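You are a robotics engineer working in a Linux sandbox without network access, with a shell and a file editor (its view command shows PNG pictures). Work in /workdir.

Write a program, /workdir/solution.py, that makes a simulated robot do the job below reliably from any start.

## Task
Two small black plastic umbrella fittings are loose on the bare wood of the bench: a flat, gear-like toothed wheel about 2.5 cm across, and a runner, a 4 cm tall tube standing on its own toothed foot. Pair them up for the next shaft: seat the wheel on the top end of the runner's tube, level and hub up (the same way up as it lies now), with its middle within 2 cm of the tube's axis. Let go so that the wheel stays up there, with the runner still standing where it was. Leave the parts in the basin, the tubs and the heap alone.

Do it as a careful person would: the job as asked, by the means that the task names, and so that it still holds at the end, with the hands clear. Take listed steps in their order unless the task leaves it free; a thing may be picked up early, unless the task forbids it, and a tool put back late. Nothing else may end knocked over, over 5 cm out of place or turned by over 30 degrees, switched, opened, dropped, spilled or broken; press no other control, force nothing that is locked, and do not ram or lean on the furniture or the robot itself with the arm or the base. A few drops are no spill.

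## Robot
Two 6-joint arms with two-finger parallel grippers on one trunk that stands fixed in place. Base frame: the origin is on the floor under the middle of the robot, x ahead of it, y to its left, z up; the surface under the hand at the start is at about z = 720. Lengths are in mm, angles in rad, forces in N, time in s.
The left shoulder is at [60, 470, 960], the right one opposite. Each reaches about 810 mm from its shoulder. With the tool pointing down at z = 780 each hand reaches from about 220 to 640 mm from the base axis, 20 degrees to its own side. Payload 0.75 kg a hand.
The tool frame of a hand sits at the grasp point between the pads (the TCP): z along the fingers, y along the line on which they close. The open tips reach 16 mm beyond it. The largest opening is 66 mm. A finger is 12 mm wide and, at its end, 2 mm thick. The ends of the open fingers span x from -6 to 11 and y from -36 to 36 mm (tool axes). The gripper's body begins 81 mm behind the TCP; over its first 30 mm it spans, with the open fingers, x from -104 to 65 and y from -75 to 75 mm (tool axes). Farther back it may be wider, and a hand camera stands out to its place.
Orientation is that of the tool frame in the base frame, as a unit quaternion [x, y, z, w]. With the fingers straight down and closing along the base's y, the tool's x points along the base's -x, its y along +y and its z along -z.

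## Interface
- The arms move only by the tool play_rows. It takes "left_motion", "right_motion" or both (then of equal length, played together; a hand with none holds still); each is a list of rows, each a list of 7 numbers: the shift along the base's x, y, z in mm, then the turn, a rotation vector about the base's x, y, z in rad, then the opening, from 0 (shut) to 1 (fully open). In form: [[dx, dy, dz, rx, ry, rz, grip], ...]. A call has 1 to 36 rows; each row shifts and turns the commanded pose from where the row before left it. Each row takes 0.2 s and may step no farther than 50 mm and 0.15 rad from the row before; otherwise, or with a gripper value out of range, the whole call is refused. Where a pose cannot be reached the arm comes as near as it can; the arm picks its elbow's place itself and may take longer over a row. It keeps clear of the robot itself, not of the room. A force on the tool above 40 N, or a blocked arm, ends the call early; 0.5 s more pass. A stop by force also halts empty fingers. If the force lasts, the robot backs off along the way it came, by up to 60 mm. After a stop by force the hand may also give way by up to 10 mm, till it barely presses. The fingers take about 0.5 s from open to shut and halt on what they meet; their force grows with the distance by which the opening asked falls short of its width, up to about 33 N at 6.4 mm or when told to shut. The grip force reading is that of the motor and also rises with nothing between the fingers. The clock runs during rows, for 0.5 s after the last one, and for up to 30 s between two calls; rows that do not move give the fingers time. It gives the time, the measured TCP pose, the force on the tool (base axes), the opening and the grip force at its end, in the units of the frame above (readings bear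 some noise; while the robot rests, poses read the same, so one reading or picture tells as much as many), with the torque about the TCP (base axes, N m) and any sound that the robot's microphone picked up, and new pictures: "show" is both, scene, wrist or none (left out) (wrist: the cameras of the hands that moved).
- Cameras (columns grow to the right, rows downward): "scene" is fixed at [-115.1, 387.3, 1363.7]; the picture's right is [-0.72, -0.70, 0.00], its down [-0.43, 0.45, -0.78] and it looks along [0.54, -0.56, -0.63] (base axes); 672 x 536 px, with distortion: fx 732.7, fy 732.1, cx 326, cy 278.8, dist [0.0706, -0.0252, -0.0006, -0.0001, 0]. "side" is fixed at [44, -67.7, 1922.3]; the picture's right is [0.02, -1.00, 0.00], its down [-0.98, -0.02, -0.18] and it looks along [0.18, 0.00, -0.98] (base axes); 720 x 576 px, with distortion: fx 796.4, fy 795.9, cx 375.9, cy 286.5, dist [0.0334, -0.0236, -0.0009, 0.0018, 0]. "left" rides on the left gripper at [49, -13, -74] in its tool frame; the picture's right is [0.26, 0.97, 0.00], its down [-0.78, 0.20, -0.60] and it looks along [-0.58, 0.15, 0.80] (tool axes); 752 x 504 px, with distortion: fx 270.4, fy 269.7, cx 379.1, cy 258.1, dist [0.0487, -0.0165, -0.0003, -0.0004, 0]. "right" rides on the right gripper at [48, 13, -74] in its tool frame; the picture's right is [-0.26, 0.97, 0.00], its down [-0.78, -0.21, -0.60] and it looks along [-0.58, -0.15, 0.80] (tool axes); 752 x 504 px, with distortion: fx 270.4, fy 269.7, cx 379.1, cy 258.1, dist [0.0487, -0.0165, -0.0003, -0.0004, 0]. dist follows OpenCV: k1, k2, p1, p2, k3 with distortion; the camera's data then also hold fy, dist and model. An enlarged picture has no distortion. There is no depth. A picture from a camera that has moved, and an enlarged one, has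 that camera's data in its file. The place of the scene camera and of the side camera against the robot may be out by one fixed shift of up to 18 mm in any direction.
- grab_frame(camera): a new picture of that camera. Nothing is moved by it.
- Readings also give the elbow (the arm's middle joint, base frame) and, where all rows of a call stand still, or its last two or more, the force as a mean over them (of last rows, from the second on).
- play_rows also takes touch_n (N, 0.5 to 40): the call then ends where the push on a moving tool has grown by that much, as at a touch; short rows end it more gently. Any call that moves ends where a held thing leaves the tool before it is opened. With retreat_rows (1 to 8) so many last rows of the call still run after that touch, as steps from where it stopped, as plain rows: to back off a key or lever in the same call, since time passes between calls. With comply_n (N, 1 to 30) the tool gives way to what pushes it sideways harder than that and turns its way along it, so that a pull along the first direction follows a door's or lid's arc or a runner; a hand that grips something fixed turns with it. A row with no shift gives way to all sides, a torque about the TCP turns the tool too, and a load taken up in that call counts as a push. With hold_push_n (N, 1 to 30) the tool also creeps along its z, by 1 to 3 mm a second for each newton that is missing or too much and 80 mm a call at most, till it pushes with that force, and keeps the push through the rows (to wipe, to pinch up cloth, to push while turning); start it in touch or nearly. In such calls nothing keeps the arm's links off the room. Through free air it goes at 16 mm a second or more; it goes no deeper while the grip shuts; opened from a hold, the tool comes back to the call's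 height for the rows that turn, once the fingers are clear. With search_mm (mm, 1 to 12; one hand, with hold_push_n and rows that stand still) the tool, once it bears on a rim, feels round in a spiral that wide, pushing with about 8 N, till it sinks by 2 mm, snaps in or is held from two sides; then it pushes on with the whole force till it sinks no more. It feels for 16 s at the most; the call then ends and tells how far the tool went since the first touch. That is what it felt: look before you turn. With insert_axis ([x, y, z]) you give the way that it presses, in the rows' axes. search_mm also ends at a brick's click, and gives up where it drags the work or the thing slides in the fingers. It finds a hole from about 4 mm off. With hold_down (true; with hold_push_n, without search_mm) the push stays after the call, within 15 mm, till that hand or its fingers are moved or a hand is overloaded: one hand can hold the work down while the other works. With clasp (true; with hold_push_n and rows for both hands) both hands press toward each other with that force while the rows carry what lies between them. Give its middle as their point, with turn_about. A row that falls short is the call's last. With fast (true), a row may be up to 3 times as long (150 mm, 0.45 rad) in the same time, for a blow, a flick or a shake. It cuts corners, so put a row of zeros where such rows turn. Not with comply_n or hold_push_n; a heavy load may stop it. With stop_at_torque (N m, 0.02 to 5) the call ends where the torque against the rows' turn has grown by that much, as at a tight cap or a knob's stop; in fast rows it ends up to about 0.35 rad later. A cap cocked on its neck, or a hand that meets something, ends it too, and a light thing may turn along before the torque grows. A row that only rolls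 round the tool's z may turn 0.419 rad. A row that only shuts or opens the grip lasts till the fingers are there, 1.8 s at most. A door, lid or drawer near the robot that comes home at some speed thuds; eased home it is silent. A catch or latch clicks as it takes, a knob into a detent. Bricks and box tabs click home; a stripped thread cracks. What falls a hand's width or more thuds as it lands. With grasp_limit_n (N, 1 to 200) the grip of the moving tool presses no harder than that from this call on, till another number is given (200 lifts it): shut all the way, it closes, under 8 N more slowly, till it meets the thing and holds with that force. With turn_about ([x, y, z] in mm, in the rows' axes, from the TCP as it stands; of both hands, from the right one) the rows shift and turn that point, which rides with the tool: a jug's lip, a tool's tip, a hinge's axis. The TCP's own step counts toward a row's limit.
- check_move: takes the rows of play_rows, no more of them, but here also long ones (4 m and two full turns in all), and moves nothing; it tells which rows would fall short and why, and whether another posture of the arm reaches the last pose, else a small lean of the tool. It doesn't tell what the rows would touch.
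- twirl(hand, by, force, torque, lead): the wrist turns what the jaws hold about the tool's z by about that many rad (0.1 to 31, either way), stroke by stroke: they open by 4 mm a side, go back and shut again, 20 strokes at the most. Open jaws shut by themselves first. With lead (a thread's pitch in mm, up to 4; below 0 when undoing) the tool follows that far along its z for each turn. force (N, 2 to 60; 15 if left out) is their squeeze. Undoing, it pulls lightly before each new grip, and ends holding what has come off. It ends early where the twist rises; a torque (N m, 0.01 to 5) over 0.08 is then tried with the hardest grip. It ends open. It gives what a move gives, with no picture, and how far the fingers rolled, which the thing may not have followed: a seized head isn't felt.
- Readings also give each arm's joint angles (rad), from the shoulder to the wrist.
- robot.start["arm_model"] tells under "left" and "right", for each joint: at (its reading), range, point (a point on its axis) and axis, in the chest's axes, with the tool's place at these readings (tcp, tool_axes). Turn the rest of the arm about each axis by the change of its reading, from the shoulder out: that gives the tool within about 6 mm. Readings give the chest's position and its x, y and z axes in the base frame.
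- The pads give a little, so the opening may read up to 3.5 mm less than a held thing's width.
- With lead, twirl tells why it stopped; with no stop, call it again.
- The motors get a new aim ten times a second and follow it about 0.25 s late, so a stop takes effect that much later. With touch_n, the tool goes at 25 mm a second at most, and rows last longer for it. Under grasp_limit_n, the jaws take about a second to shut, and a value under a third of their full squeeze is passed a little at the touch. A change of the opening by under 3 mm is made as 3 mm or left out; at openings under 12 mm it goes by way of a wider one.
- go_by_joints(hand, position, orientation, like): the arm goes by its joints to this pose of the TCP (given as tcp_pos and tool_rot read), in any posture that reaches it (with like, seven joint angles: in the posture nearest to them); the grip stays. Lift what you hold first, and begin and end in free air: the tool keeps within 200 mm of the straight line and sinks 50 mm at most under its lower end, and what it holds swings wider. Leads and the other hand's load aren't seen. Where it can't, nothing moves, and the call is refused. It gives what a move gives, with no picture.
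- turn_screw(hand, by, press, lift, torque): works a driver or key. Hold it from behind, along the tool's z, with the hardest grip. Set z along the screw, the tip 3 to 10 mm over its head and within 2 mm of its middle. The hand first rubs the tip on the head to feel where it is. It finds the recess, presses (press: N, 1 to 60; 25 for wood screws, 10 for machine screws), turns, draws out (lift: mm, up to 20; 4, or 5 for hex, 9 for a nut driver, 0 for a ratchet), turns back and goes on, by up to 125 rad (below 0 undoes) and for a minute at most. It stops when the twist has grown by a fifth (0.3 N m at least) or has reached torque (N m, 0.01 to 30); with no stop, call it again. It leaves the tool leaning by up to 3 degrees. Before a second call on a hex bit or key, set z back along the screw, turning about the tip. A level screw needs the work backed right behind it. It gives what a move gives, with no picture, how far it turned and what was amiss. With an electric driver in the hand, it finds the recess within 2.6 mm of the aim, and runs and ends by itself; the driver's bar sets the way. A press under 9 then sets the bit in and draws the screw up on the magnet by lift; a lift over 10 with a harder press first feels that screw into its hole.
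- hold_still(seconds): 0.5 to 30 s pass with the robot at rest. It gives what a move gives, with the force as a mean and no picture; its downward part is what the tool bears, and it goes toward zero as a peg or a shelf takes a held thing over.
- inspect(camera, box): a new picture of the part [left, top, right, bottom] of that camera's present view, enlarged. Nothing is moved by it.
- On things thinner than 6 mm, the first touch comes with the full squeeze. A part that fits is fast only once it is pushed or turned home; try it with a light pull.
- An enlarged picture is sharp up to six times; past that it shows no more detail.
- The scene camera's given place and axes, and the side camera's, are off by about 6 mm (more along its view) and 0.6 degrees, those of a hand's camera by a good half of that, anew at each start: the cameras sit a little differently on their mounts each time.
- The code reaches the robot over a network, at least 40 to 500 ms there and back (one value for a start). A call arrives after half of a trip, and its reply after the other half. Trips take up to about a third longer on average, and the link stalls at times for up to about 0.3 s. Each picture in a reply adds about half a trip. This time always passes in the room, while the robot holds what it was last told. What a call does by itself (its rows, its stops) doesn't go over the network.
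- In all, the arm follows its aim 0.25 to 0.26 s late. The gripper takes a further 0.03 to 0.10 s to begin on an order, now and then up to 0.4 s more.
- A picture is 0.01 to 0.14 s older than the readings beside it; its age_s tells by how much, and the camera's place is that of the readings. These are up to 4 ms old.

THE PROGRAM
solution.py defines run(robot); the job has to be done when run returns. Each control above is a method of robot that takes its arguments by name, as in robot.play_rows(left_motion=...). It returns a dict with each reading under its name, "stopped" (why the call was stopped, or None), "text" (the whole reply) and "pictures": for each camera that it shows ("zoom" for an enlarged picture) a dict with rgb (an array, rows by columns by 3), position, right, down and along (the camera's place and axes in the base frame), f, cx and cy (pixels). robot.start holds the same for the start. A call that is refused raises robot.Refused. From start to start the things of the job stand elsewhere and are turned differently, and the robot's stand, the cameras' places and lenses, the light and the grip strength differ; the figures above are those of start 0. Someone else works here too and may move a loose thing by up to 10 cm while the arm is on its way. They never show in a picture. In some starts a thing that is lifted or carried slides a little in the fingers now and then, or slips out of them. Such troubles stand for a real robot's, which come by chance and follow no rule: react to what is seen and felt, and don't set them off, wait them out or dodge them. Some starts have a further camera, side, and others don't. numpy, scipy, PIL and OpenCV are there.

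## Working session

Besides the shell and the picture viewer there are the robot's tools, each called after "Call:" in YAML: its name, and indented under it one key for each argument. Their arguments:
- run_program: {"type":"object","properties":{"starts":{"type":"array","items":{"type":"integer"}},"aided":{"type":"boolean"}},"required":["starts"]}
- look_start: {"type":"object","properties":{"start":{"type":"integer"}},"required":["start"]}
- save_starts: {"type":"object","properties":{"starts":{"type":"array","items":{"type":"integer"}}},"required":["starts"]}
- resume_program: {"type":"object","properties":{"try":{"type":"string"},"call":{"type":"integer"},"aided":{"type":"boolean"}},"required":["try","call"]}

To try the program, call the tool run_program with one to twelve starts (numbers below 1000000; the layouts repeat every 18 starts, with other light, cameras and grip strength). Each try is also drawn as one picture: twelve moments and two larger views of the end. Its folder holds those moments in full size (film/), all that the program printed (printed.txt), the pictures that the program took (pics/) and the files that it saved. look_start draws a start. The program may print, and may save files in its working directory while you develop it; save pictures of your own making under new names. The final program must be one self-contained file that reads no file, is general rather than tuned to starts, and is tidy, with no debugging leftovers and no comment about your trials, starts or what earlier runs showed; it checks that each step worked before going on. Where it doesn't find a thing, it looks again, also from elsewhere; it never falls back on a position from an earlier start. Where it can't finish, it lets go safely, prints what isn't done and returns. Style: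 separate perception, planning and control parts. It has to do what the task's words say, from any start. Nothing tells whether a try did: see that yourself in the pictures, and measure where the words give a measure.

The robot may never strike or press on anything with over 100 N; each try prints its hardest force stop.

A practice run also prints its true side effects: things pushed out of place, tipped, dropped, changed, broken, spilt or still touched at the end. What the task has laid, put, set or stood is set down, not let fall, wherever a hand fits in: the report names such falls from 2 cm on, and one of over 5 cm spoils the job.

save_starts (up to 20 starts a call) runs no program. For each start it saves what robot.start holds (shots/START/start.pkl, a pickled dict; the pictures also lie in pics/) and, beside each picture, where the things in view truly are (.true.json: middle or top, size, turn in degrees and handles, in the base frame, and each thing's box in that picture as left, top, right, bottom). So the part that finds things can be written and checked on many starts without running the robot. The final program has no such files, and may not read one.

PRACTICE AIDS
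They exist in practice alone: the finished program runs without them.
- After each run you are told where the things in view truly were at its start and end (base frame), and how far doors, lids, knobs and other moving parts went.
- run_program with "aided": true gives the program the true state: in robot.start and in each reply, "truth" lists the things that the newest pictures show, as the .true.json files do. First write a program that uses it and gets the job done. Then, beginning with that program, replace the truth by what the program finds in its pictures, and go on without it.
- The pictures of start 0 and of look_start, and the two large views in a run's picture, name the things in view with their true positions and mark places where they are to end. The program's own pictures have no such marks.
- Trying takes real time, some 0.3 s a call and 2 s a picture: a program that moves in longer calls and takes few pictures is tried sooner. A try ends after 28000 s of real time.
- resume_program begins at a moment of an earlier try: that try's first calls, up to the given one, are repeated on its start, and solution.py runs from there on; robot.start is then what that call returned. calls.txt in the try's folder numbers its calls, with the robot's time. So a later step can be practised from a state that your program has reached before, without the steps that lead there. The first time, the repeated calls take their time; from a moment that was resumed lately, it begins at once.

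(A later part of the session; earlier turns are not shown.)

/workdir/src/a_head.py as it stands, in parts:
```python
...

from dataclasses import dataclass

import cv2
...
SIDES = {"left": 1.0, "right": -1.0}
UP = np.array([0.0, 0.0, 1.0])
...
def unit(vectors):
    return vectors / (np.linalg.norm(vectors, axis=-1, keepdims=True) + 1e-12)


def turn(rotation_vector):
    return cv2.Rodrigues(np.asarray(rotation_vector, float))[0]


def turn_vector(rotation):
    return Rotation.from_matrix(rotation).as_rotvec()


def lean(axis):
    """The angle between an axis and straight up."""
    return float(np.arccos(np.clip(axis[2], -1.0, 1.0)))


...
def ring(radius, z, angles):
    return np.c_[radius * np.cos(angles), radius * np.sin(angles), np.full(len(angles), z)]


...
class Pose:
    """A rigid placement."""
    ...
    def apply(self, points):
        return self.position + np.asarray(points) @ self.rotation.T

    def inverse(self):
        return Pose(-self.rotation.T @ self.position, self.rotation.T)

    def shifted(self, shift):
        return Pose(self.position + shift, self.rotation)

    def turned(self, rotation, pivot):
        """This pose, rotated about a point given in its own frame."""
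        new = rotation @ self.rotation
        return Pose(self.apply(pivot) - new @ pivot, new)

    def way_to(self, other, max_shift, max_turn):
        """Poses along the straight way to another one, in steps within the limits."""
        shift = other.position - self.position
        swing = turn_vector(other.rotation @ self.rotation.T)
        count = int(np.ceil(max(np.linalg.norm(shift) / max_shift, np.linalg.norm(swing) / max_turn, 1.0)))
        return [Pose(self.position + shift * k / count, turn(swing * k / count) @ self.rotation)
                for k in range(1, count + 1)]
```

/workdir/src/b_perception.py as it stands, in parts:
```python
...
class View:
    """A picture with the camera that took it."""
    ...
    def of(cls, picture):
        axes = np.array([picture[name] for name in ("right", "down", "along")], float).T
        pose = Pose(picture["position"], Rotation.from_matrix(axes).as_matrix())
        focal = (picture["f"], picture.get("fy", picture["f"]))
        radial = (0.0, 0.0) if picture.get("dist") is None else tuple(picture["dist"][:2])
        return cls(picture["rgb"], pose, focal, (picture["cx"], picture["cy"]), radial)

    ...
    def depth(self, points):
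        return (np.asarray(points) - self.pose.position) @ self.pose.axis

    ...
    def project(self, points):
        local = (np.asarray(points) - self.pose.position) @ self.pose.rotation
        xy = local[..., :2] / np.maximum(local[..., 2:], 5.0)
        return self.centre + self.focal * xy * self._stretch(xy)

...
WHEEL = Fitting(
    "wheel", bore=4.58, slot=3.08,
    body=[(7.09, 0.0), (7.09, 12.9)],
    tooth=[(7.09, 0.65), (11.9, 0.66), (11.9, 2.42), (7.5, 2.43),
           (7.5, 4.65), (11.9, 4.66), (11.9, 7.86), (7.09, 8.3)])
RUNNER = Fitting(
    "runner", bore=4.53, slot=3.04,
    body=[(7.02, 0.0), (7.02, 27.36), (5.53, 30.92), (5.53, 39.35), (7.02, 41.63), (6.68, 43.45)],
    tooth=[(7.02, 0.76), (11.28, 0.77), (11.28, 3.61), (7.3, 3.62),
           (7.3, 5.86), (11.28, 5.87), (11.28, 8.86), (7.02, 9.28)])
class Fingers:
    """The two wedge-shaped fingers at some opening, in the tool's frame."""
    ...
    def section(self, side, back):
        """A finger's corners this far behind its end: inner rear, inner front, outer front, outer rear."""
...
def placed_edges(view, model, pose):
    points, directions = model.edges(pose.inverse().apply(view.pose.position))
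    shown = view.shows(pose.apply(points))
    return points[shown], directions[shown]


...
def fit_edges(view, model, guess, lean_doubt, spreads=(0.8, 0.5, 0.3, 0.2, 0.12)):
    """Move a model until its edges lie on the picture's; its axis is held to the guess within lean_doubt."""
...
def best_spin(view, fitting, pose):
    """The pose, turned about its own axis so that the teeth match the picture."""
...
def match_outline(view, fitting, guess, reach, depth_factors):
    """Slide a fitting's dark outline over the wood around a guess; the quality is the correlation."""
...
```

View /workdir/start0/pics/000_scene.png

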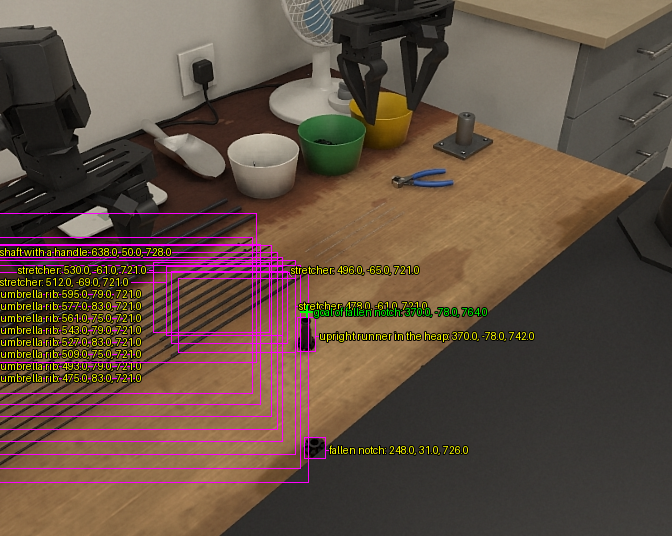

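View /workdir/dev/runner.png

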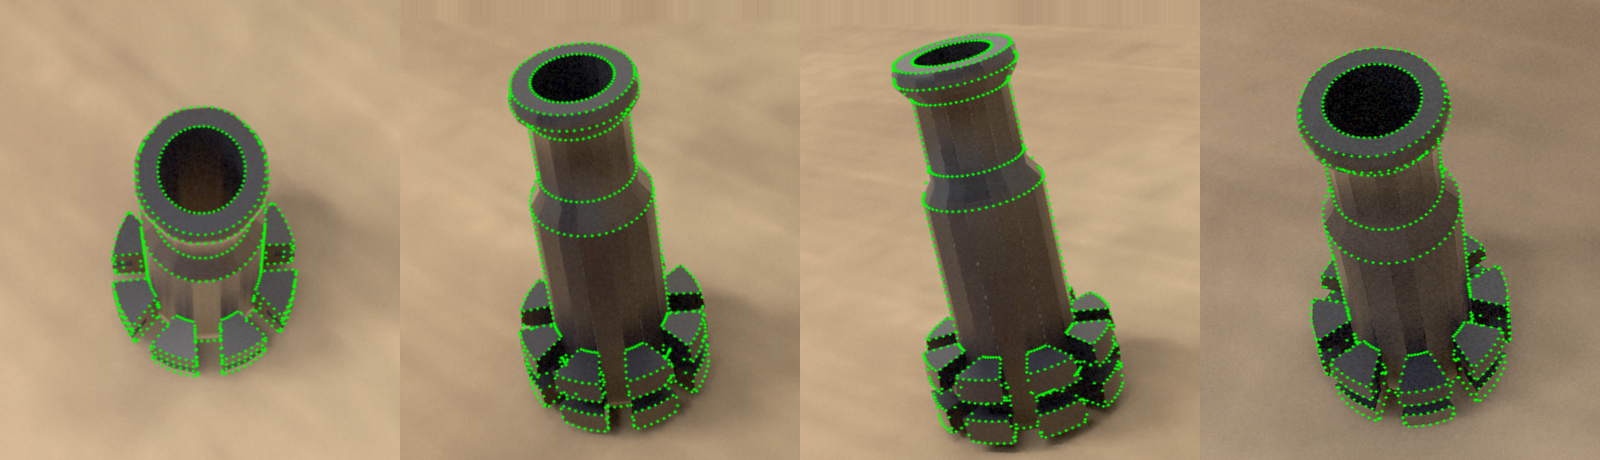

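View /workdir/start0/pics/000_left.png

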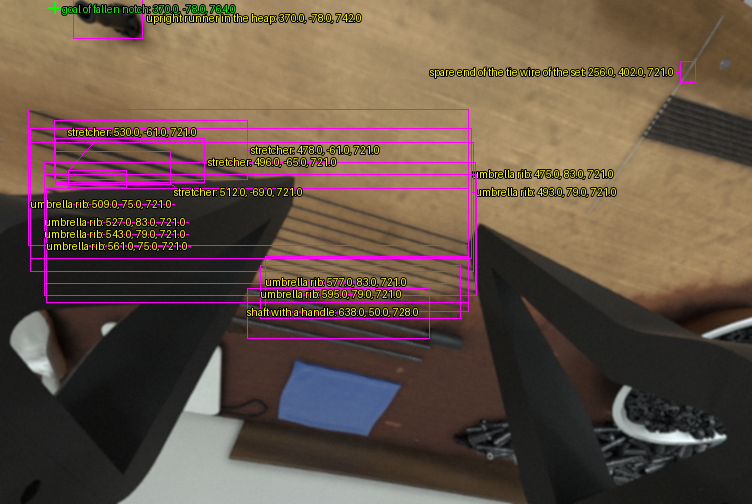

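```bash
cd /workdir; cat dev/p3.py dev/fing.py; python3 - <<'E'
import json,pickle
for i in range(18):
    th=json.load(open(f'shots/{i}/pics/000_scene.true.json'))['things']
    s=pickle.load(open(f'shots/{i}/start.pkl','rb'))
    W=[t for t in th if 'notch' in t['name']][0];R=[t for t in th if 'runner' in t['name']][0]
    print(i,W['centre'],R['centre'],list(s['pictures']), s['left_tcp_pos'], s['right_tcp_pos'])
print(json.dumps(th)[:2500])
E
```

```text
def blob(pic, X):
    u = project(pic, X); rgb = pic['rgb'].astype(np.float32)
    v = cv2.GaussianBlur(rgb[:,:,0],(0,0),1)
    m = (v < 0.5*np.percentile(v,75)).astype(np.uint8)
    m = cv2.morphologyEx(m, cv2.MORPH_OPEN, np.ones((5,5),np.uint8))
    n, lab, st, c = cv2.connectedComponentsWithStats(m)
    ok = [i for i in range(1,n) if 60 < st[i,4] < 9000]
    if not ok: return u
    i = min(ok, key=lambda i: np.linalg.norm(c[i]-u))
    return c[i] if np.linalg.norm(c[i]-u) < 50 else u

def zoom_px(robot, cam, u, w, W=752, H=504):
    h = w*H/W
    l = int(np.clip(u[0]-w, 0, W-2*w-1)); t = int(np.clip(u[1]-h, 0, H-2*h-1))
    return robot.inspect(camera=cam, box=[l, t, int(l+2*w), int(t+2*h)])

def run(robot):
    s = robot.start
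    W, R = truth(s)
    out = []
    for h, sg, X, name in (('left',1,W,'wheel'),('right',-1,R,'runner')):
        a = Arm(robot,h); home=(a.p.copy(),a.R)
        sh = np.array([60,470.*sg])
        hd0 = np.arctan2(*(X[:2]-sh)[::-1])
        for tilt, dh, back, z in [(0,0,-30,810),(0,0,0,790),(10,0,10,790),(20,0,20,780),(25,0.5,30,770),(35,0,30,770),(45,0,40,770),(45,-0.4,60,765)]:
            hd=hd0+dh
            Rt = tool_rot(hd, np.radians(tilt))
            if a.p[2]>850: a.go([X[0]-back*np.cos(hd),X[1]-back*np.sin(hd),850], Rt)
            r = a.go([X[0]-back*np.cos(hd),X[1]-back*np.sin(hd),z], Rt, show='wrist', hold=2)
            p = r['pictures'][h]
            T = truth(r)[0 if name=='wheel' else 1]
            if T is not None: X = T
            d = (X-p['position'])@p['along']
            z = zoom_px(robot,h,blob(p,X), max(63, 270*(22 if name=='wheel' else 42)/d))
            out.append(dict(name=name, X=X, full=p, zoom=z['pictures']['zoom'], tcp=r[h+'_tcp_pos'], rot=r[h+'_tool_rot'], h=h))
        a.go(a.p+[0,0,80]); a.go(*home)
    pickle.dump(out, open('probe.pkl','wb'))
exec(open('dev/per.py').read())
import glob
def tv(pic,tcp,rot):
    v=View(pic); R=Rot.from_quat(rot).as_matrix(); v.position=R.T@(v.position-tcp); v.axes=v.axes@R; return v
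G=[]
for f in sorted(glob.glob('runs/007_*/probe.pkl')):
    o=pickle.load(open(f,'rb'))
    for ii in ((4,5,6),(8,9,10)): G.append([(tv(o[i]['zoom'],o[i]['tcp'],o[i]['rot']),o[i]['w']) for i in ii])
for i in range(18):
    s=pickle.load(open(f'shots/{i}/start.pkl','rb'))
    for h in ('left','right'): G.append([(tv(s['pictures'][h],s[h+'_tcp_pos'],s[h+'_tool_rot']),s[h+'_gripper_width'])])
def model(p,w):
    P=[];T=[]
    for s in (-1,1):
        xf,xb,dl,mb,mf,my,th,by,zb,yb=p[:10]+s*p[10:]*[1,1,0,1,1,1,1,1,1,1]
        y=s*(w/2+dl); F=np.array([xf,y,16]); B=np.array([xb,y+s*yb,zb]); O=F+[0,s*th,0]
        for a,b in ((F,B),(B,B+25*np.array([mb,s*by,-1])),(O,O+25*np.array([mf,s*my,-1]))):
            P.append(a+(b-a)*((np.arange(20)+.5)/20)[:,None]); T.append(np.tile(unit(b-a),(20,1)))
    return np.vstack(P),np.vstack(T)
par=np.array([7.0,-3,0.0,-0.25,0.22,0.44,1.5,0.06,16,0]+[0]*10)
poses=[np.zeros(6) for g in G]
def place(ps,P): return P@turn(ps[3:]).T+ps[:3]
for g,ps in zip(G,poses):
    best=-1; v,w=g[0]; P,T=model(par,w)
    for d in [np.array([a,b,0]) for a in np.arange(-8,8.1,2) for b in np.arange(-8,8.1,2)]:
        c=observe(v,P+d,T,1.0)[3].mean()
        if c>best: best=c; ps[:3]=d
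for it,sig in enumerate([1.5]*6+[0.8]*8+[0.5]*14+[0.2]*10):
    n=len(par); H=np.eye(n)*0.3; gg=np.zeros(n); cs=[]
    for gi,(g,ps) in enumerate(zip(G,poses)):
      for rep in range(2):
        A=[];B=[];Y=[]
        for v,w in g:
            P,T=model(par,w); X=place(ps,P); px,nn,shift,conf,scale=observe(v,X,T,sig)
            dX=np.stack([((v.project(X+0.05*e)-px)*nn).sum(1)/0.05 for e in np.eye(3)],1)/scale
            ww=np.sqrt(conf)[:,None]*(1 if gi<6 else 0.3)
            A.append(np.c_[dX,np.cross(X,dX)]*ww); B.append(np.stack([((model(par+1e-3*e,w)[0]-P)*dX).sum(1)/1e-3 for e in np.eye(n)],1)*ww); Y.append(shift/scale*ww[:,0])
        pr=np.diag([0.02,0.02,0.02,30,30,30])*(1 if sig<1 else 3)
        A=np.vstack(A+[pr]);B=np.vstack(B+[np.zeros((6,n))]);Y=np.concatenate(Y+[-pr@ps])
        ps+=np.linalg.lstsq(A,Y,rcond=None)[0]
      Q=np.linalg.qr(A)[0]; B-=Q@(Q.T@B); Y-=Q@(Q.T@Y); H+=B.T@B; gg+=B.T@Y; cs.append(conf.mean())
    if it>2: par+=np.linalg.solve(H,gg)
print(np.round(par[:10],3).tolist(),np.round(par[10:],3).tolist(),sep='\n')
for ps,c in list(zip(poses,cs))[:6]: print(ps[:3],np.degrees(ps[3:]),round(c,2))
Z=np.array(poses[6:]); print(Z[::2,:3].mean(0),Z[1::2,:3].mean(0),Z[:,:3].std(0),np.abs(Z[:,:3]).max(0),np.round(cs[6:],2))
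for a,i in enumerate((13,4,8)): print(Z[2*i,:3],Z[2*i+1,:3])
ims=[]
for gi,k in ((0,0),(3,2)):
    v,w=G[gi][k]; im=(255*(v.rgb[:,:,::-1]/255.)**0.6).astype(np.uint8).copy()
    for p in v.project(place(poses[gi],model(par,w)[0])): cv2.circle(im,tuple(np.round(p*16).astype(int).tolist()),16,(0,255,0),-1,cv2.LINE_AA,4)
    ims.append(im[:500])
cv2.imwrite('dev/a.png',np.hstack(ims))
0 [248.0, 31.0, 726.0] [370.0, -78.0, 742.0] ['scene', 'right', 'left', 'side'] [386.7, 158.1, 952.3] [363.5, -208.0, 1005.8]
1 [309.0, 212.0, 726.0] [364.0, 74.0, 742.0] ['scene', 'right', 'left', 'side'] [399.0, 387.5, 998.2] [353.6, -11.0, 958.4]
2 [454.0, 1.0, 726.0] [488.0, -56.0, 742.0] ['scene', 'right', 'left', 'side'] [339.9, 98.3, 1005.8] [483.5, -255.3, 928.2]
3 [344.0, 147.0, 726.0] [501.0, 2.0, 742.0] ['scene', 'right', 'left', 'side'] [397.2, 272.7, 929.5] [404.6, -104.5, 945.8]
4 [489.0, 29.0, 726.0] [455.0, -68.0, 742.0] ['scene', 'right', 'left', 'side'] [379.0, 176.9, 968.5] [360.0, -212.8, 960.5]
5 [434.0, 4.0, 726.0] [392.0, -170.0, 742.0] ['scene', 'right', 'left', 'side'] [412.6, 64.4, 934.4] [422.5, -286.7, 929.8]
6 [456.0, 98.0, 726.0] [472.0, 37.0, 742.0] ['scene', 'right', 'left', 'side'] [450.4, 249.5, 925.1] [398.6, -122.2, 910.9]
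7 [338.0, 82.0, 726.0] [411.0, -251.0, 742.0] ['scene', 'right', 'left', 'side'] [345.9, 74.6, 966.1] [481.1, -336.4, 977.8]
8 [404.0, 48.0, 726.0] [351.0, -42.0, 742.0] ['scene', 'right', 'left', 'side'] [334.7, 116.7, 1011.5] [326.1, -137.7, 992.7]
9 [526.0, 190.0, 726.0] [553.0, -185.0, 742.0] ['scene', 'right', 'left', 'side'] [416.5, 190.9, 942.5] [375.4, -183.1, 947.6]
10 [338.0, 159.0, 726.0] [336.0, -41.0, 742.0] ['scene', 'right', 'left', 'side'] [465.2, 347.4, 986.1] [349.0, -59.3, 964.2]
11 [340.0, 178.0, 726.0] [283.0, -29.0, 742.0] ['scene', 'right', 'left', 'side'] [426.9, 363.8, 957.5] [352.3, -26.1, 969.4]
12 [424.0, 80.0, 726.0] [499.0, -180.0, 742.0] ['scene', 'right', 'left', 'side'] [396.0, 134.7, 958.3] [407.7, -203.5, 924.0]
13 [504.0, 130.0, 726.0] [376.0, -115.0, 742.0] ['scene', 'right', 'left', 'side'] [362.0, 208.6, 978.4] [400.0, -120.2, 916.5]
14 [473.0, 83.0, 726.0] [366.0, 46.0, 742.0] ['scene', 'right', 'left', 'side'] [370.8, 192.9, 942.0] [334.7, -114.7, 1003.7]
15 [304.0, -101.0, 726.0] [338.0, -154.0, 742.0] ['scene', 'right', 'left', 'side'] [288.8, -13.9, 882.2] [444.8, -377.9, 905.7]
16 [372.0, -25.0, 726.0] [503.0, -149.0, 742.0] ['scene', 'right', 'left', 'side'] [404.9, 103.5, 933.3] [381.0, -304.1, 967.7]
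17 [283.0, 33.0, 726.0] [402.0, -157.0, 742.0] ['scene', 'right', 'left', 'side'] [400.7, 119.2, 969.6] [349.4, -229.1, 993.1]
[{"name": "fallen notch", "centre": [283.0, 33.0, 726.0], "size": [24.0, 24.0, 13.0], "yaw": -89.0, "tilt": 0, "foot_top_z": [720.0, 733.0], "box": [275, 437, 300, 460]}, {"name": "upright runner in the heap", "centre": [402.0, -157.0, 742.0], "size": [22.0, 22.0, 44.0], "yaw": -5.0, "tilt": 0, "foot_top_z": [720.0, 763.0], "box": [300, 271, 319, 306]}, {"name": "umbrella rib", "centre": [475.0, 83.0, 721.0], "size": [537.0, 4.0, 3.0], "yaw": -90.0, "tilt": 0, "foot_top_z": [720.0, 723.0], "box": [-28, 265, 279, 516]}, {"name": "umbrella rib", "centre": [493.0, 79.0, 721.0], "size": [537.0, 4.0, 3.0], "yaw": -90.0, "tilt": 0, "foot_top_z": [720.0, 723.0], "box": [-27, 258, 270, 497]}, {"name": "umbrella rib", "centre": [509.0, 75.0, 721.0], "size": [537.0, 4.0, 3.0], "yaw": -90.0, "tilt": 0, "foot_top_z": [720.0, 723.0], "box": [-27, 252, 263, 480]}, {"name": "umbrella rib", "centre": [527.0, 83.0, 721.0], "size": [537.0, 4.0, 3.0], "yaw": -90.0, "tilt": 0, "foot_top_z": [720.0, 723.0], "box": [-27, 249, 248, 463]}, {"name": "umbrella rib", "centre": [543.0, 79.0, 721.0], "size": [537.0, 4.0, 3.0], "yaw": -90.0, "tilt": 0, "foot_top_z": [720.0, 723.0], "box": [-27, 244, 243, 447]}, {"name": "umbrella rib", "centre": [561.0, 75.0, 721.0], "size": [537.0, 4.0, 3.0], "yaw": -90.0, "tilt": 0, "foot_top_z": [720.0, 723.0], "box": [-27, 238, 233, 430]}, {"name": "umbrella rib", "centre": [577.0, 83.0, 721.0], "size": [537.0, 4.0, 3.0], "yaw": -90.0, "tilt": 0, "foot_top_z": [720.0, 723.0], "box": [-26, 236, 222, 416]}, {"name": "stretcher", "centre": [478.0, -61.0, 721.0], "moves": "turns", "axis": [0.0, 0.0, 1.0], "pivot": [478.0, 45.0, 721.0], "now":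 0.0, "shut_open": [0.0, 165.0], "box": [149, 273, 266, 368]}, {"name": "umbrella rib", "centre": [595.0, 79.0, 721.0], "size": [537.0, 4.0, 3.0], "yaw": -90.0, "tilt": 0, "foot_top_z": [720.0, 723.0], "box": [-26, 229, 214, 402]}, {"name": "stretcher", "centre": [496.0, -65.0, 721.0], "moves": "turns", "axis": [0.0, 0.0, 1.0], "pivot": [496.0, 41.0, 721.0], "now": 0.0, "shut_open": [0.0, 165.0], "box": [141, 266, 257, 359]}, {"name": "stretcher", "centre": [512.0, -69.0, 721.0], "moves": "turns", "axis": [0.0, 0.0, 1.0], "pivot": [512.0, 37.0, 721.0], "now": 0.0, "shut_open": [0.0, 165.0], "box": [134, 260, 250, 351]}, {"name": "stretcher", "centre": [530.0, -61.0, 721.0], "moves": "turns", "axis": [0.0, 0.0, 1.0], "pivot": [530.0, 45.0, 721.0], "now": 0.0, "shut_open": [0.0, 165.0], "box": [118, 257, 235, 348]}, 
```

```bash
cd /workdir; cat > dev/t_zoom.py <<'E'
import pickle,glob,time
exec(open('src/a_head.py').read()+open('src/b_perception.py').read())
np.set_printoptions(precision=2,suppress=True,linewidth=200)
s=pickle.load(open('shots/0/start.pkl','rb'))
for k,v in s['arm_model']['left'].items(): print(k,v)
print(s['arm_model']['right']['range'])
ims=[];outs=[]
for f in sorted(glob.glob('runs/007_*/probe.pkl')):
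    o=pickle.load(open(f,'rb')); row=[]
    for e in o[:4]:
        v=View.of(e['zoom']); g=Pose((*e['X'][:2],720)); line=e['name']
        for m in (WHEEL,RUNNER):
            t=time.time(); r=match_outline(v,m,g,30,(1.0,)); r2=match_outline(v,m,r.pose,3,(1.0,)); ft=fit_edges(v,m,best_spin(v,m,r2.pose),0.01)
            line+=f' | {m.name} ncc {r.quality:.2f} q {ft.quality:.2f} depth {v.depth(ft.pose.position)/v.depth(g.position):.3f} {time.time()-t:.2f}s'
            if m.name==e['name']:
                im=v.rgb[:,:,::-1].copy(); c=v.project(ft.pose.apply(m.middle)).astype(int)
                im=cv2.resize(cv2.getRectSubPix(im,(200,240),tuple(map(float,c))),None,fx=2,fy=2,interpolation=cv2.INTER_CUBIC)
                for p in v.project(ft.pose.apply(placed_edges(v,m,ft.pose)[0])): 
                    q=((p-c+[99.5,119.5])+0.5)*2-0.5; im[int(np.clip(round(q[1]),0,479)),int(np.clip(round(q[0]),0,399))]=(0,255,0)
                row.append(im)
        print(line)
    ims.append(np.hstack(row)); outs+= [cv2.resize(e['zoom']['rgb'][:,:,::-1],(336,268)) for e in o if e['name']=='outside']
cv2.imwrite('dev/a.png',np.vstack(ims[:2]))
E
python3 dev/t_zoom.py
```

```text
at [0.76166, 0.36181, 0.0, 1.43588, 0.0014, 1.35839, 0.75992]
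range [[-3.05433, 3.05433], [-1.81514, 1.22173], [0.0, 0.0], [0.03491, 3.10669], [-3.05433, 3.05433], [-1.8326, 2.19911], [-3.05433, 3.05433]]
point [[60.0, 470.0, -48.1], [60.0, 470.0, 0.0], [60.0, 470.0, 0.0], [177.1, 358.3, 259.5], [318.2, 223.8, 214.5], [388.7, 156.6, 192.0], [387.5, 157.5, 87.3]]
axis [[0.0, 0.0, -1.0], [0.6901, 0.7237, 0.0], [0.0, 0.0, 0.0], [0.6901, 0.7237, 0.0], [-0.7052, 0.6724, 0.2249], [0.6899, 0.7239, -0.0013], [0.0114, -0.009, 0.9999]]
slides [False, False, False, False, False, False, False]
tcp [386.5, 158.4, -7.7]
tool_axes [[-0.9999, 0.0006, 0.0106], [0.0007, 1.0, 0.009], [-0.0106, 0.009, -0.9999]]
[[-3.05433, 3.05433], [-1.81514, 1.22173], [0.0, 0.0], [0.03491, 3.10669], [-3.05433, 3.05433], [-1.8326, 2.19911], [-3.05433, 3.05433]]
wheel | wheel ncc 0.91 q 0.55 depth 1.008 0.14s | runner ncc 0.47 q 0.16 depth 0.999 0.14s
runner | wheel ncc 0.77 q 0.23 depth 1.045 0.13s | runner ncc 0.86 q 0.52 depth 1.005 0.13s
wheel | wheel ncc 0.91 q 0.51 depth 1.012 0.12s | runner ncc 0.69 q 0.29 depth 0.961 0.13s
runner | wheel ncc 0.69 q 0.34 depth 1.058 0.12s | runner ncc 0.90 q 0.52 depth 1.008 0.13s
wheel | wheel ncc 0.88 q 0.56 depth 0.994 0.13s | runner ncc 0.58 q 0.19 depth 1.032 0.13s
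runner | wheel ncc 0.80 q 0.36 depth 1.035 0.12s | runner ncc 0.86 q 0.55 depth 0.991 0.13s
wheel | wheel ncc 0.90 q 0.48 depth 1.016 0.12s | runner ncc 0.71 q 0.28 depth 0.970 0.13s
runner | wheel ncc 0.74 q 0.18 depth 0.980 0.12s | runner ncc 0.90 q 0.51 depth 1.013 0.13s
wheel | wheel ncc 0.89 q 0.55 depth 1.031 0.12s | runner ncc 0.55 q 0.16 depth 1.114 0.13s
runner | wheel ncc 0.78 q 0.35 depth 1.065 0.12s | runner ncc 0.88 q 0.53 depth 1.022 0.13s
wheel | wheel ncc 0.90 q 0.52 depth 1.021 0.11s | runner ncc 0.59 q 0.29 depth 0.972 0.13s
runner | wheel ncc 0.69 q 0.35 depth 1.058 0.11s | runner ncc 0.89 q 0.51 depth 1.012 0.13s
```

View /workdir/dev/m_side_0.png

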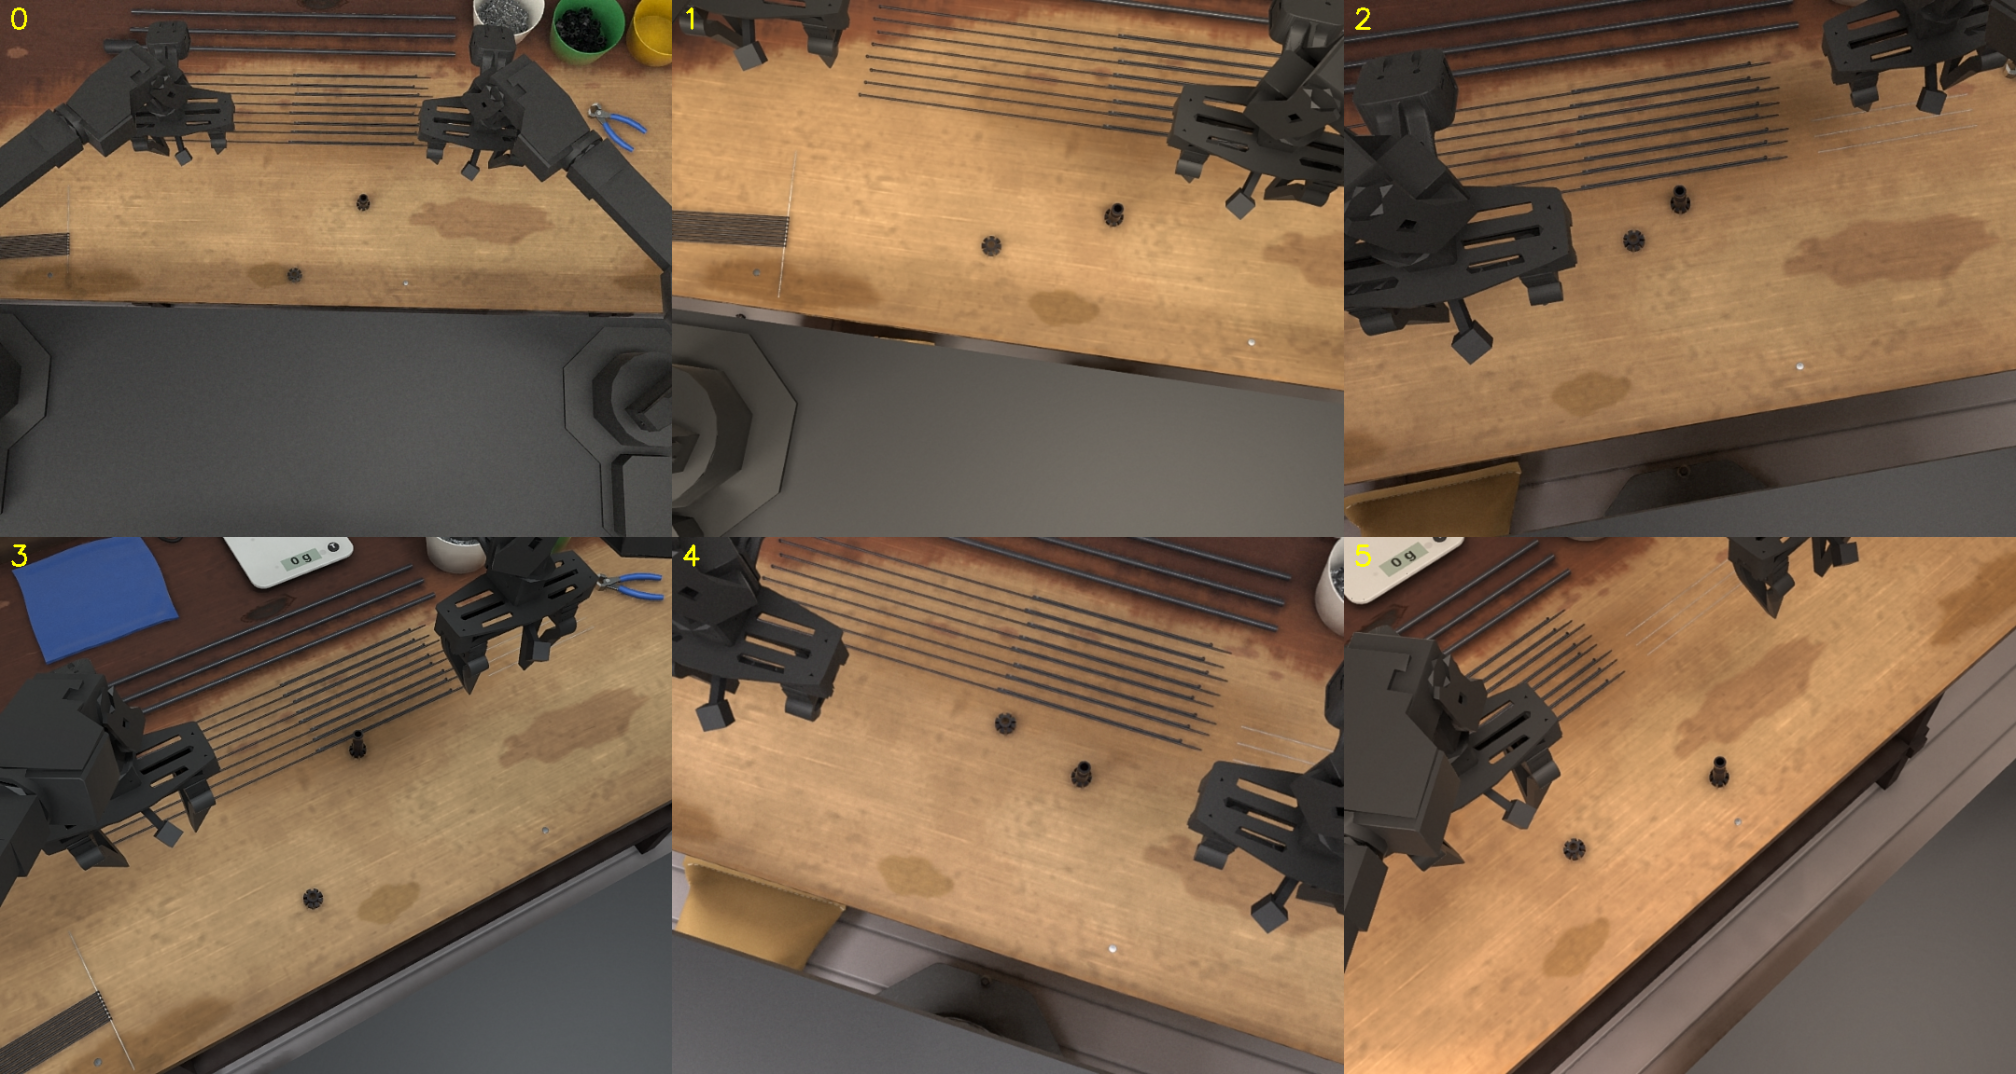

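```bash
cd /workdir; cat > src/c_planning.py <<'E'
# ---------------------------------------------------------------------------
# Planning: which hand, how it leans, and the ways between
# ---------------------------------------------------------------------------

APPROACH_OPENING = 36.0
TIP_CLEARANCE = 1.2
HOVER_HEIGHT = 70.0
SEAT_HOVER_HEIGHT = 25.0
PLATFORM_FRONT, PLATFORM_TOP = 175.0, 850.0
TILTS = np.radians([6, 12, 18, 24, 30, 36, 42])
SWIVELS = np.radians(np.arange(-135, 136, 15))
RELAY_COST = 9.0


@dataclass
class Bench:
    """Where the fittings stand, and the spots near the wheel (as offsets) that aren't bare."""
    wheel: np.ndarray = None
    runner: np.ndarray = None
    clutter: np.ndarray = None


@dataclass
class Stance:
    """A pose of one hand's tool, and how awkward it is."""
    side: str
    tool: Pose
    cost: float


class Linkage:
    """The joints of one arm."""

    JOINTS = [0, 1, 3, 4, 5, 6]

    def __init__(self, start, side):
        model = start["arm_model"][side]
        chest = Pose(start["chest position"], np.transpose(start["chest axes"]))
        self.side = side
        self.angles = np.array(model["at"])[self.JOINTS]
        self.points = chest.apply(model["point"])[self.JOINTS]
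        self.axes = unit(np.array(model["axis"])[self.JOINTS] @ chest.rotation.T)
        self.tcp = chest.apply(model["tcp"])
        self.shoulder, elbow, wrist = self.points[[1, 2, 4]]
        self.lengths = np.linalg.norm([elbow - self.shoulder, wrist - elbow, self.tcp - wrist], axis=1)

    def jacobian(self, readings):
        """The tool's shift and turn for each radian of each joint."""
        moved, points, axes = Pose((0, 0, 0)), [], []
        for point, axis, angle in zip(self.points, self.axes, np.array(readings)[self.JOINTS] - self.angles):
            points.append(moved.apply(point))
            axes.append(moved.rotation @ axis)
            moved = moved @ Pose((0, 0, 0)).turned(turn(axis * angle), point)
        return np.c_[np.cross(axes, moved.apply(self.tcp) - points), axes].T

    def bearing(self, point):
        return np.arctan2(point[1] - self.shoulder[1], point[0] - self.shoulder[0])

    def swivel(self, tool):
        """How far the tool's heading is turned from the arm's own direction."""
        heading = np.arctan2(-tool.rotation[0, 1], tool.rotation[1, 1])
        return (heading - self.bearing(tool.position) + np.pi) % (2 * np.pi) - np.pi

    def strain(self, tool):
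        """The cost of a stretched or folded arm and of a straight or twisted wrist."""
        upper, fore, hand = self.lengths
        wrist = tool.position - hand * tool.axis
        span = np.linalg.norm(wrist - self.shoulder)
        if not 180 < span < 0.96 * (upper + fore):
            return np.inf
        slope, bearing = np.arcsin((wrist - self.shoulder)[2] / span), self.bearing(wrist)
        rise = slope + np.arccos((upper ** 2 + span ** 2 - fore ** 2) / (2 * upper * span))
        elbow = self.shoulder + ring(upper * np.cos(rise), upper * np.sin(rise), [bearing])[0]
        bend = np.arccos(unit(wrist - elbow) @ tool.axis)
        return (shortfall(rise, 0.5, 0.19, 0.12) + shortfall(bend, 0.65, 0.3, 0.15)
                + shortfall(-bend, -1.8, -2.05, 0.15) + (self.swivel(tool) / 1.4) ** 2)


def shortfall(value, wanted, least, scale):
    """A cost that begins where a value falls below what is wanted, and is endless below the least."""
    return np.inf if value < least else (max(wanted - value, 0.0) / scale) ** 2


def tool_rotation(heading, tilt):
    """Fingers down, then tipped forward along the heading so that the camera comes underneath."""
    return turn(UP * heading) @ turn((0, np.pi - tilt, 0))


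def nominal_grip(tilt):
    """The wheel's pose in the tool's frame when the fingertips have its rim from just over the bench."""
    rotation = tool_rotation(0.0, tilt).T
    inset = 2.5
    height = TIP_CLEARANCE + Fingers.HALF_TIP * np.sin(tilt) + inset * np.cos(tilt)
    return Pose(Fingers.middle - UP * inset - height * rotation[:, 2], rotation)


def hand_boxes():
    """Boxes in the tool's frame that hold the hand and its camera's line of sight."""
    fingers = Fingers(APPROACH_OPENING)
    solids = [np.vstack([fingers.section(side, back), fingers.section(side, back + 6)])
              for side in (-1, 1) for back in range(0, 66, 6)]
    solids += [(centre - 6, centre + 6) for centre in np.linspace((10, 0, 3), (45, 0, -65), 8)]
    solids += [((-35, -75, -111), (40, 75, -81)), ((-35, -55, -81), (40, 55, -50)), ((33, -30, -100), (68, 30, -62)),
               ((-104, -35, -160), (-35, 35, -81)), ((-45, -45, -200), (45, 45, -111))]
    return np.array([(np.min(solid, axis=0), np.max(solid, axis=0)) for solid in solids], float)


HAND_BOXES = hand_boxes()
HAND_CORNERS = np.array([corner for box in HAND_BOXES[-5:] for corner in itertools.product(*box.T)])


def hand_distances(tool, points):
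    local = tool.inverse().apply(points)[:, None]
    outside = np.maximum(np.maximum(HAND_BOXES[:, 0] - local, local - HAND_BOXES[:, 1]), 0.0)
    return np.linalg.norm(outside, axis=-1).min(axis=1)


def runner_clearance(tool, runner):
    heights, radii = (5.0, 14.0, 22.0, 30.0, 38.0), (11.5, 7.5, 7.5, 7.5, 8.0)
    return (hand_distances(tool, runner + np.outer(heights, UP)) - radii).min()


def platform_clearance(tool):
    """The room between the hand and the platform that the arms stand on."""
    x, _, z = tool.apply(HAND_CORNERS).T
    return np.hypot(np.maximum(x - PLATFORM_FRONT, 0.0), np.maximum(z - PLATFORM_TOP, 0.0)).min()


def backed_off(tool, height):
    """A pose on the way in: straight above at first, and farther up also drawn back, to see well."""
    return tool.shifted(UP * height - tool.axis * (1, 1, 0) * max(height - SEAT_HOVER_HEIGHT, 0.0))


def stance_cost(linkage, tool, hover, runner=None, clutter=()):
    """The cost of coming down to a pose from a height, past the runner and any points of clutter."""
    cost = max(linkage.strain(tool), linkage.strain(backed_off(tool, hover)))
    if cost == np.inf:
        return cost
    way = [backed_off(tool, height) for height in np.linspace(0.0, hover, 4)]
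    cost += shortfall(min(map(platform_clearance, way)), 35.0, 6.0, 10.0)
    if runner is not None:
        cost += shortfall(min(runner_clearance(pose, runner) for pose in way), 28.0, 2.0, 8.0)
    if len(clutter):
        cost += shortfall(hand_distances(tool, clutter).min(), 8.0, 0.0, 2.0)
    return cost


def best_stance(linkage, grip, place, hover, runner=None, clutter=()):
    """The easiest way for a hand with this grip to have the wheel level at a place."""
    level = Pose(place) @ grip.inverse()
    stances = []
    for swivel in SWIVELS:
        tool = Pose(place, turn(UP * (swivel - linkage.swivel(level)))) @ grip.inverse()
        stances.append(Stance(linkage.side, tool, stance_cost(linkage, tool, hover, runner, clutter)))
    return min(stances, key=lambda stance: stance.cost)


def plan_seating(linkage, grip, runner):
    return best_stance(linkage, grip, runner + UP * RUNNER.height, SEAT_HOVER_HEIGHT)


def grasp_cost(linkage, tool, bench):
    return stance_cost(linkage, tool, HOVER_HEIGHT, bench.runner, bench.wheel + bench.clutter + UP * 2)


def plan_grasp(linkages, bench):
    """The best stance to take the wheel in, counting what it costs to seat it with that grip."""
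    options = []
    for linkage, tilt in itertools.product(linkages, TILTS):
        grip = nominal_grip(tilt)
        stance = best_stance(linkage, grip, bench.wheel, HOVER_HEIGHT, bench.runner,
                             bench.wheel + bench.clutter + UP * 2)
        if stance.cost < np.inf:
            onward = min(plan_seating(linkage, grip, bench.runner).cost, RELAY_COST)
            options.append((stance.cost + onward + ((tilt - 0.33) / 0.22) ** 2, stance))
    return min(options, key=lambda option: option[0])[1] if options else None


def plan_relay(linkage, grip, linkages, runner, places):
    """The best stance to lay the wheel on one of the places, from where some hand can seat it."""
    def onward_cost(place):
        return min(best_stance(other, nominal_grip(tilt), place, HOVER_HEIGHT, runner).cost + seating
                   for seating, other, tilt in seaters)

    seaters = sorted(((plan_seating(other, nominal_grip(tilt), runner).cost + ((tilt - 0.33) / 0.22) ** 2, other, tilt)
                      for other, tilt in itertools.product(linkages, TILTS)), key=lambda seater: seater[0])[:1]
    options = []
    for place in places:
        stance = best_stance(linkage, grip, place, HOVER_HEIGHT, runner)
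        if stance.cost < np.inf:
            options.append((stance.cost + min(onward_cost(place), 100.0), stance))
    return min(options, key=lambda option: option[0])[1] if options else None


def plan_way(linkage, start, goal):
    """Poses that lead from one hovering pose to another, high enough to clear the platform."""
    def heading(pose):
        return linkage.bearing(pose.position) + linkage.swivel(pose)

    swing = heading(goal) - heading(start)
    unswung = Pose(goal.position, turn(-UP * swing) @ goal.rotation)
    straight = [start] + start.way_to(unswung, 25.0, 0.08 / (1 + abs(swing)), int(abs(swing) / 0.08))
    straight = [Pose(pose.position, turn(UP * swing * share) @ pose.rotation)
                for pose, share in zip(straight, np.linspace(0.0, 1.0, len(straight)))]
    room = min(platform_clearance(start), platform_clearance(goal), 25.0) - 2.0
    for floor in min(start.position[2], goal.position[2]) + np.arange(0.0, 120.0, 20.0):
        way = [pose.shifted(UP * max(floor - pose.position[2], 0.0)) for pose in straight]
        if min(map(platform_clearance, way)) >= room:
            break
    return way + [goal]

E
python3 - <<'E'
s=open('/workdir/src/a_head.py').read()
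s=s.replace("from dataclasses import dataclass\n","import itertools\nfrom dataclasses import dataclass\n")
s=s.replace('''    def way_to(self, other, max_shift, max_turn):
        """Poses along the straight way to another one, in steps within the limits."""
        shift = other.position - self.position
        swing = turn_vector(other.rotation @ self.rotation.T)
        count = int(np.ceil(max(np.linalg.norm(shift) / max_shift, np.linalg.norm(swing) / max_turn, 1.0)))
        return [Pose(self.position + shift * k / count, turn(swing * k / count) @ self.rotation)
                for k in range(1, count + 1)]
''','''    def step_to(self, other):
        """The shift and the rotation vector that lead to another pose."""
        return np.r_[other.position - self.position, turn_vector(other.rotation @ self.rotation.T)]

    def stepped(self, step):
        return Pose(self.position + step[:3], turn(step[3:]) @ self.rotation)

    def way_to(self, other, max_shift, max_turn, least_steps=1):
        """Poses along the straight way to another one, in steps within the limits."""
        step = self.step_to(other)
        shift, swing = np.linalg.norm(step.reshape(2, 3), axis=1)
        count = int(np.ceil(max(shift / max_shift, swing / max_turn, least_steps, 1)))
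        return [self.stepped(step * k / count) for k in range(1, count + 1)]
''')
open('/workdir/src/a_head.py','w').write(s)
E
cat > dev/t_plan.py <<'E'
import pickle,json,time,sys
exec(''.join(open(f'src/{n}.py').read() for n in ('a_head','b_perception','c_planning')))
np.set_printoptions(precision=1,suppress=True,linewidth=200)
for i in range(18):
    s=pickle.load(open(f'shots/{i}/start.pkl','rb'))
    th=json.load(open(f'shots/{i}/pics/000_scene.true.json'))['things']
    W=np.array([t for t in th if 'notch' in t['name']][0]['centre']);R=np.array([t for t in th if 'runner' in t['name']][0]['centre']); W[2]=R[2]=720
    L={h:Linkage(s,h) for h in SIDES}
    b=Bench(W,R,np.zeros((0,3))); t=time.time()
    g=plan_grasp(L.values(),b); t=time.time()-t
    l=L[g.side]; grip=g.tool.inverse()@Pose(W); p=plan_seating(l,grip,R)
    way=plan_way(l,backed_off(g.tool,70),backed_off(p.tool,25))
    print(i,W[:2],R[:2],g.side,'tilt %.0f swivel %.0f cost %.1f'%(180-np.degrees(lean(g.tool.axis)),np.degrees(l.swivel(g.tool)),g.cost),'plat %.0f run %.0f'%(platform_clearance(g.tool),runner_clearance(g.tool,R)),'| seat swivel %.0f cost %.1f'%(np.degrees(l.swivel(p.tool)),p.cost),'way',len(way),'%.0f'%max(w.position[2] for w in way),'strain %.1f'%max(l.strain(w) for w in way),'%.2fs'%t)
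print(l.lengths, tool_rotation(0,0), tool_rotation(0,0.3))
E
python3 dev/t_plan.py
```

```text
0 [248.  31.] [370. -78.] right tilt 36 swivel 61 cost 0.8 plat 30 run 40 | seat swivel -46 cost 0.4 way 29 809 strain inf 0.07s
1 [309. 212.] [364.  74.] left tilt 18 swivel -75 cost 1.2 plat 66 run 96 | seat swivel 30 cost 0.2 way 23 809 strain 1.5 0.05s
2 [454.   1.] [488. -56.] right tilt 24 swivel -30 cost 2.3 plat 156 run 20 | seat swivel 15 cost 0.1 way 10 809 strain 0.1 0.04s
3 [344. 147.] [501.   2.] left tilt 24 swivel -61 cost 0.7 plat 99 run 158 | seat swivel 0 cost 0.7 way 15 809 strain 0.6 0.05s
4 [489.  29.] [455. -68.] left tilt 30 swivel -30 cost 0.8 plat 219 run 74 | seat swivel 0 cost 1.3 way 7 809 strain 0.6 0.03s
5 [434.   4.] [ 392. -170.] right tilt 18 swivel 0 cost 0.7 plat 155 run 83 | seat swivel -45 cost 0.4 way 13 809 strain 0.3 0.05s
6 [456.  98.] [472.  37.] left tilt 18 swivel -30 cost 0.2 plat 188 run 46 | seat swivel 0 cost 0.0 way 7 809 strain 0.1 0.04s
7 [338.  82.] [ 411. -251.] right tilt 24 swivel 0 cost 0.7 plat 58 run 230 | seat swivel 60 cost 0.6 way 16 809 strain 1.0 0.06s
8 [404.  48.] [351. -42.] left tilt 18 swivel 30 cost 0.2 plat 128 run 47 | seat swivel -0 cost 0.0 way 10 809 strain 0.1 0.06s
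9 [526. 190.] [ 553. -185.] left tilt 18 swivel -30 cost 0.2 plat 250 run 301 | seat swivel -135 cost inf way 29 809 strain inf 0.03s
10 [338. 159.] [336. -41.] left tilt 18 swivel -60 cost 0.9 plat 90 run 143 | seat swivel 0 cost 0.0 way 12 809 strain 0.6 0.05s
11 [340. 178.] [283. -29.] left tilt 18 swivel 75 cost 0.9 plat 64 run 117 | seat swivel -30 cost 0.1 way 29 809 strain 0.9 0.05s
12 [424.  80.] [ 499. -180.] right tilt 30 swivel 0 cost 2.9 plat 135 run 156 | seat swivel 45 cost 0.3 way 13 809 strain 1.1 0.05s
13 [504. 130.] [ 376. -115.] left tilt 30 swivel 45 cost 0.3 plat 186 run 165 | seat swivel -0 cost 1.1 way 17 809 strain 0.5 0.03s
14 [473.  83.] [366.  46.] left tilt 18 swivel -15 cost 0.1 plat 196 run 53 | seat swivel -30 cost 0.1 way 7 809 strain 0.1 0.05s
15 [ 304. -101.] [ 338. -154.] right tilt 12 swivel -75 cost 0.9 plat 37 run 28 | seat swivel 45 cost 0.4 way 26 808 strain 0.9 0.06s
16 [372. -25.] [ 503. -149.] right tilt 18 swivel 30 cost 0.2 plat 116 run 86 | seat swivel -0 cost 0.0 way 12 809 strain 0.1 0.06s
17 [283.  33.] [ 402. -157.] right tilt 18 swivel 30 cost 0.2 plat 33 run 127 | seat swivel 45 cost 0.3 way 11 809 strain 0.3 0.08s
[305.8 300.  199.7] [[-1.  0.  0.]
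 [ 0.  1.  0.]
 [-0.  0. -1.]] [[-1.   0.   0.3]
 [ 0.   1.   0. ]
 [-0.3  0.  -1. ]]
```

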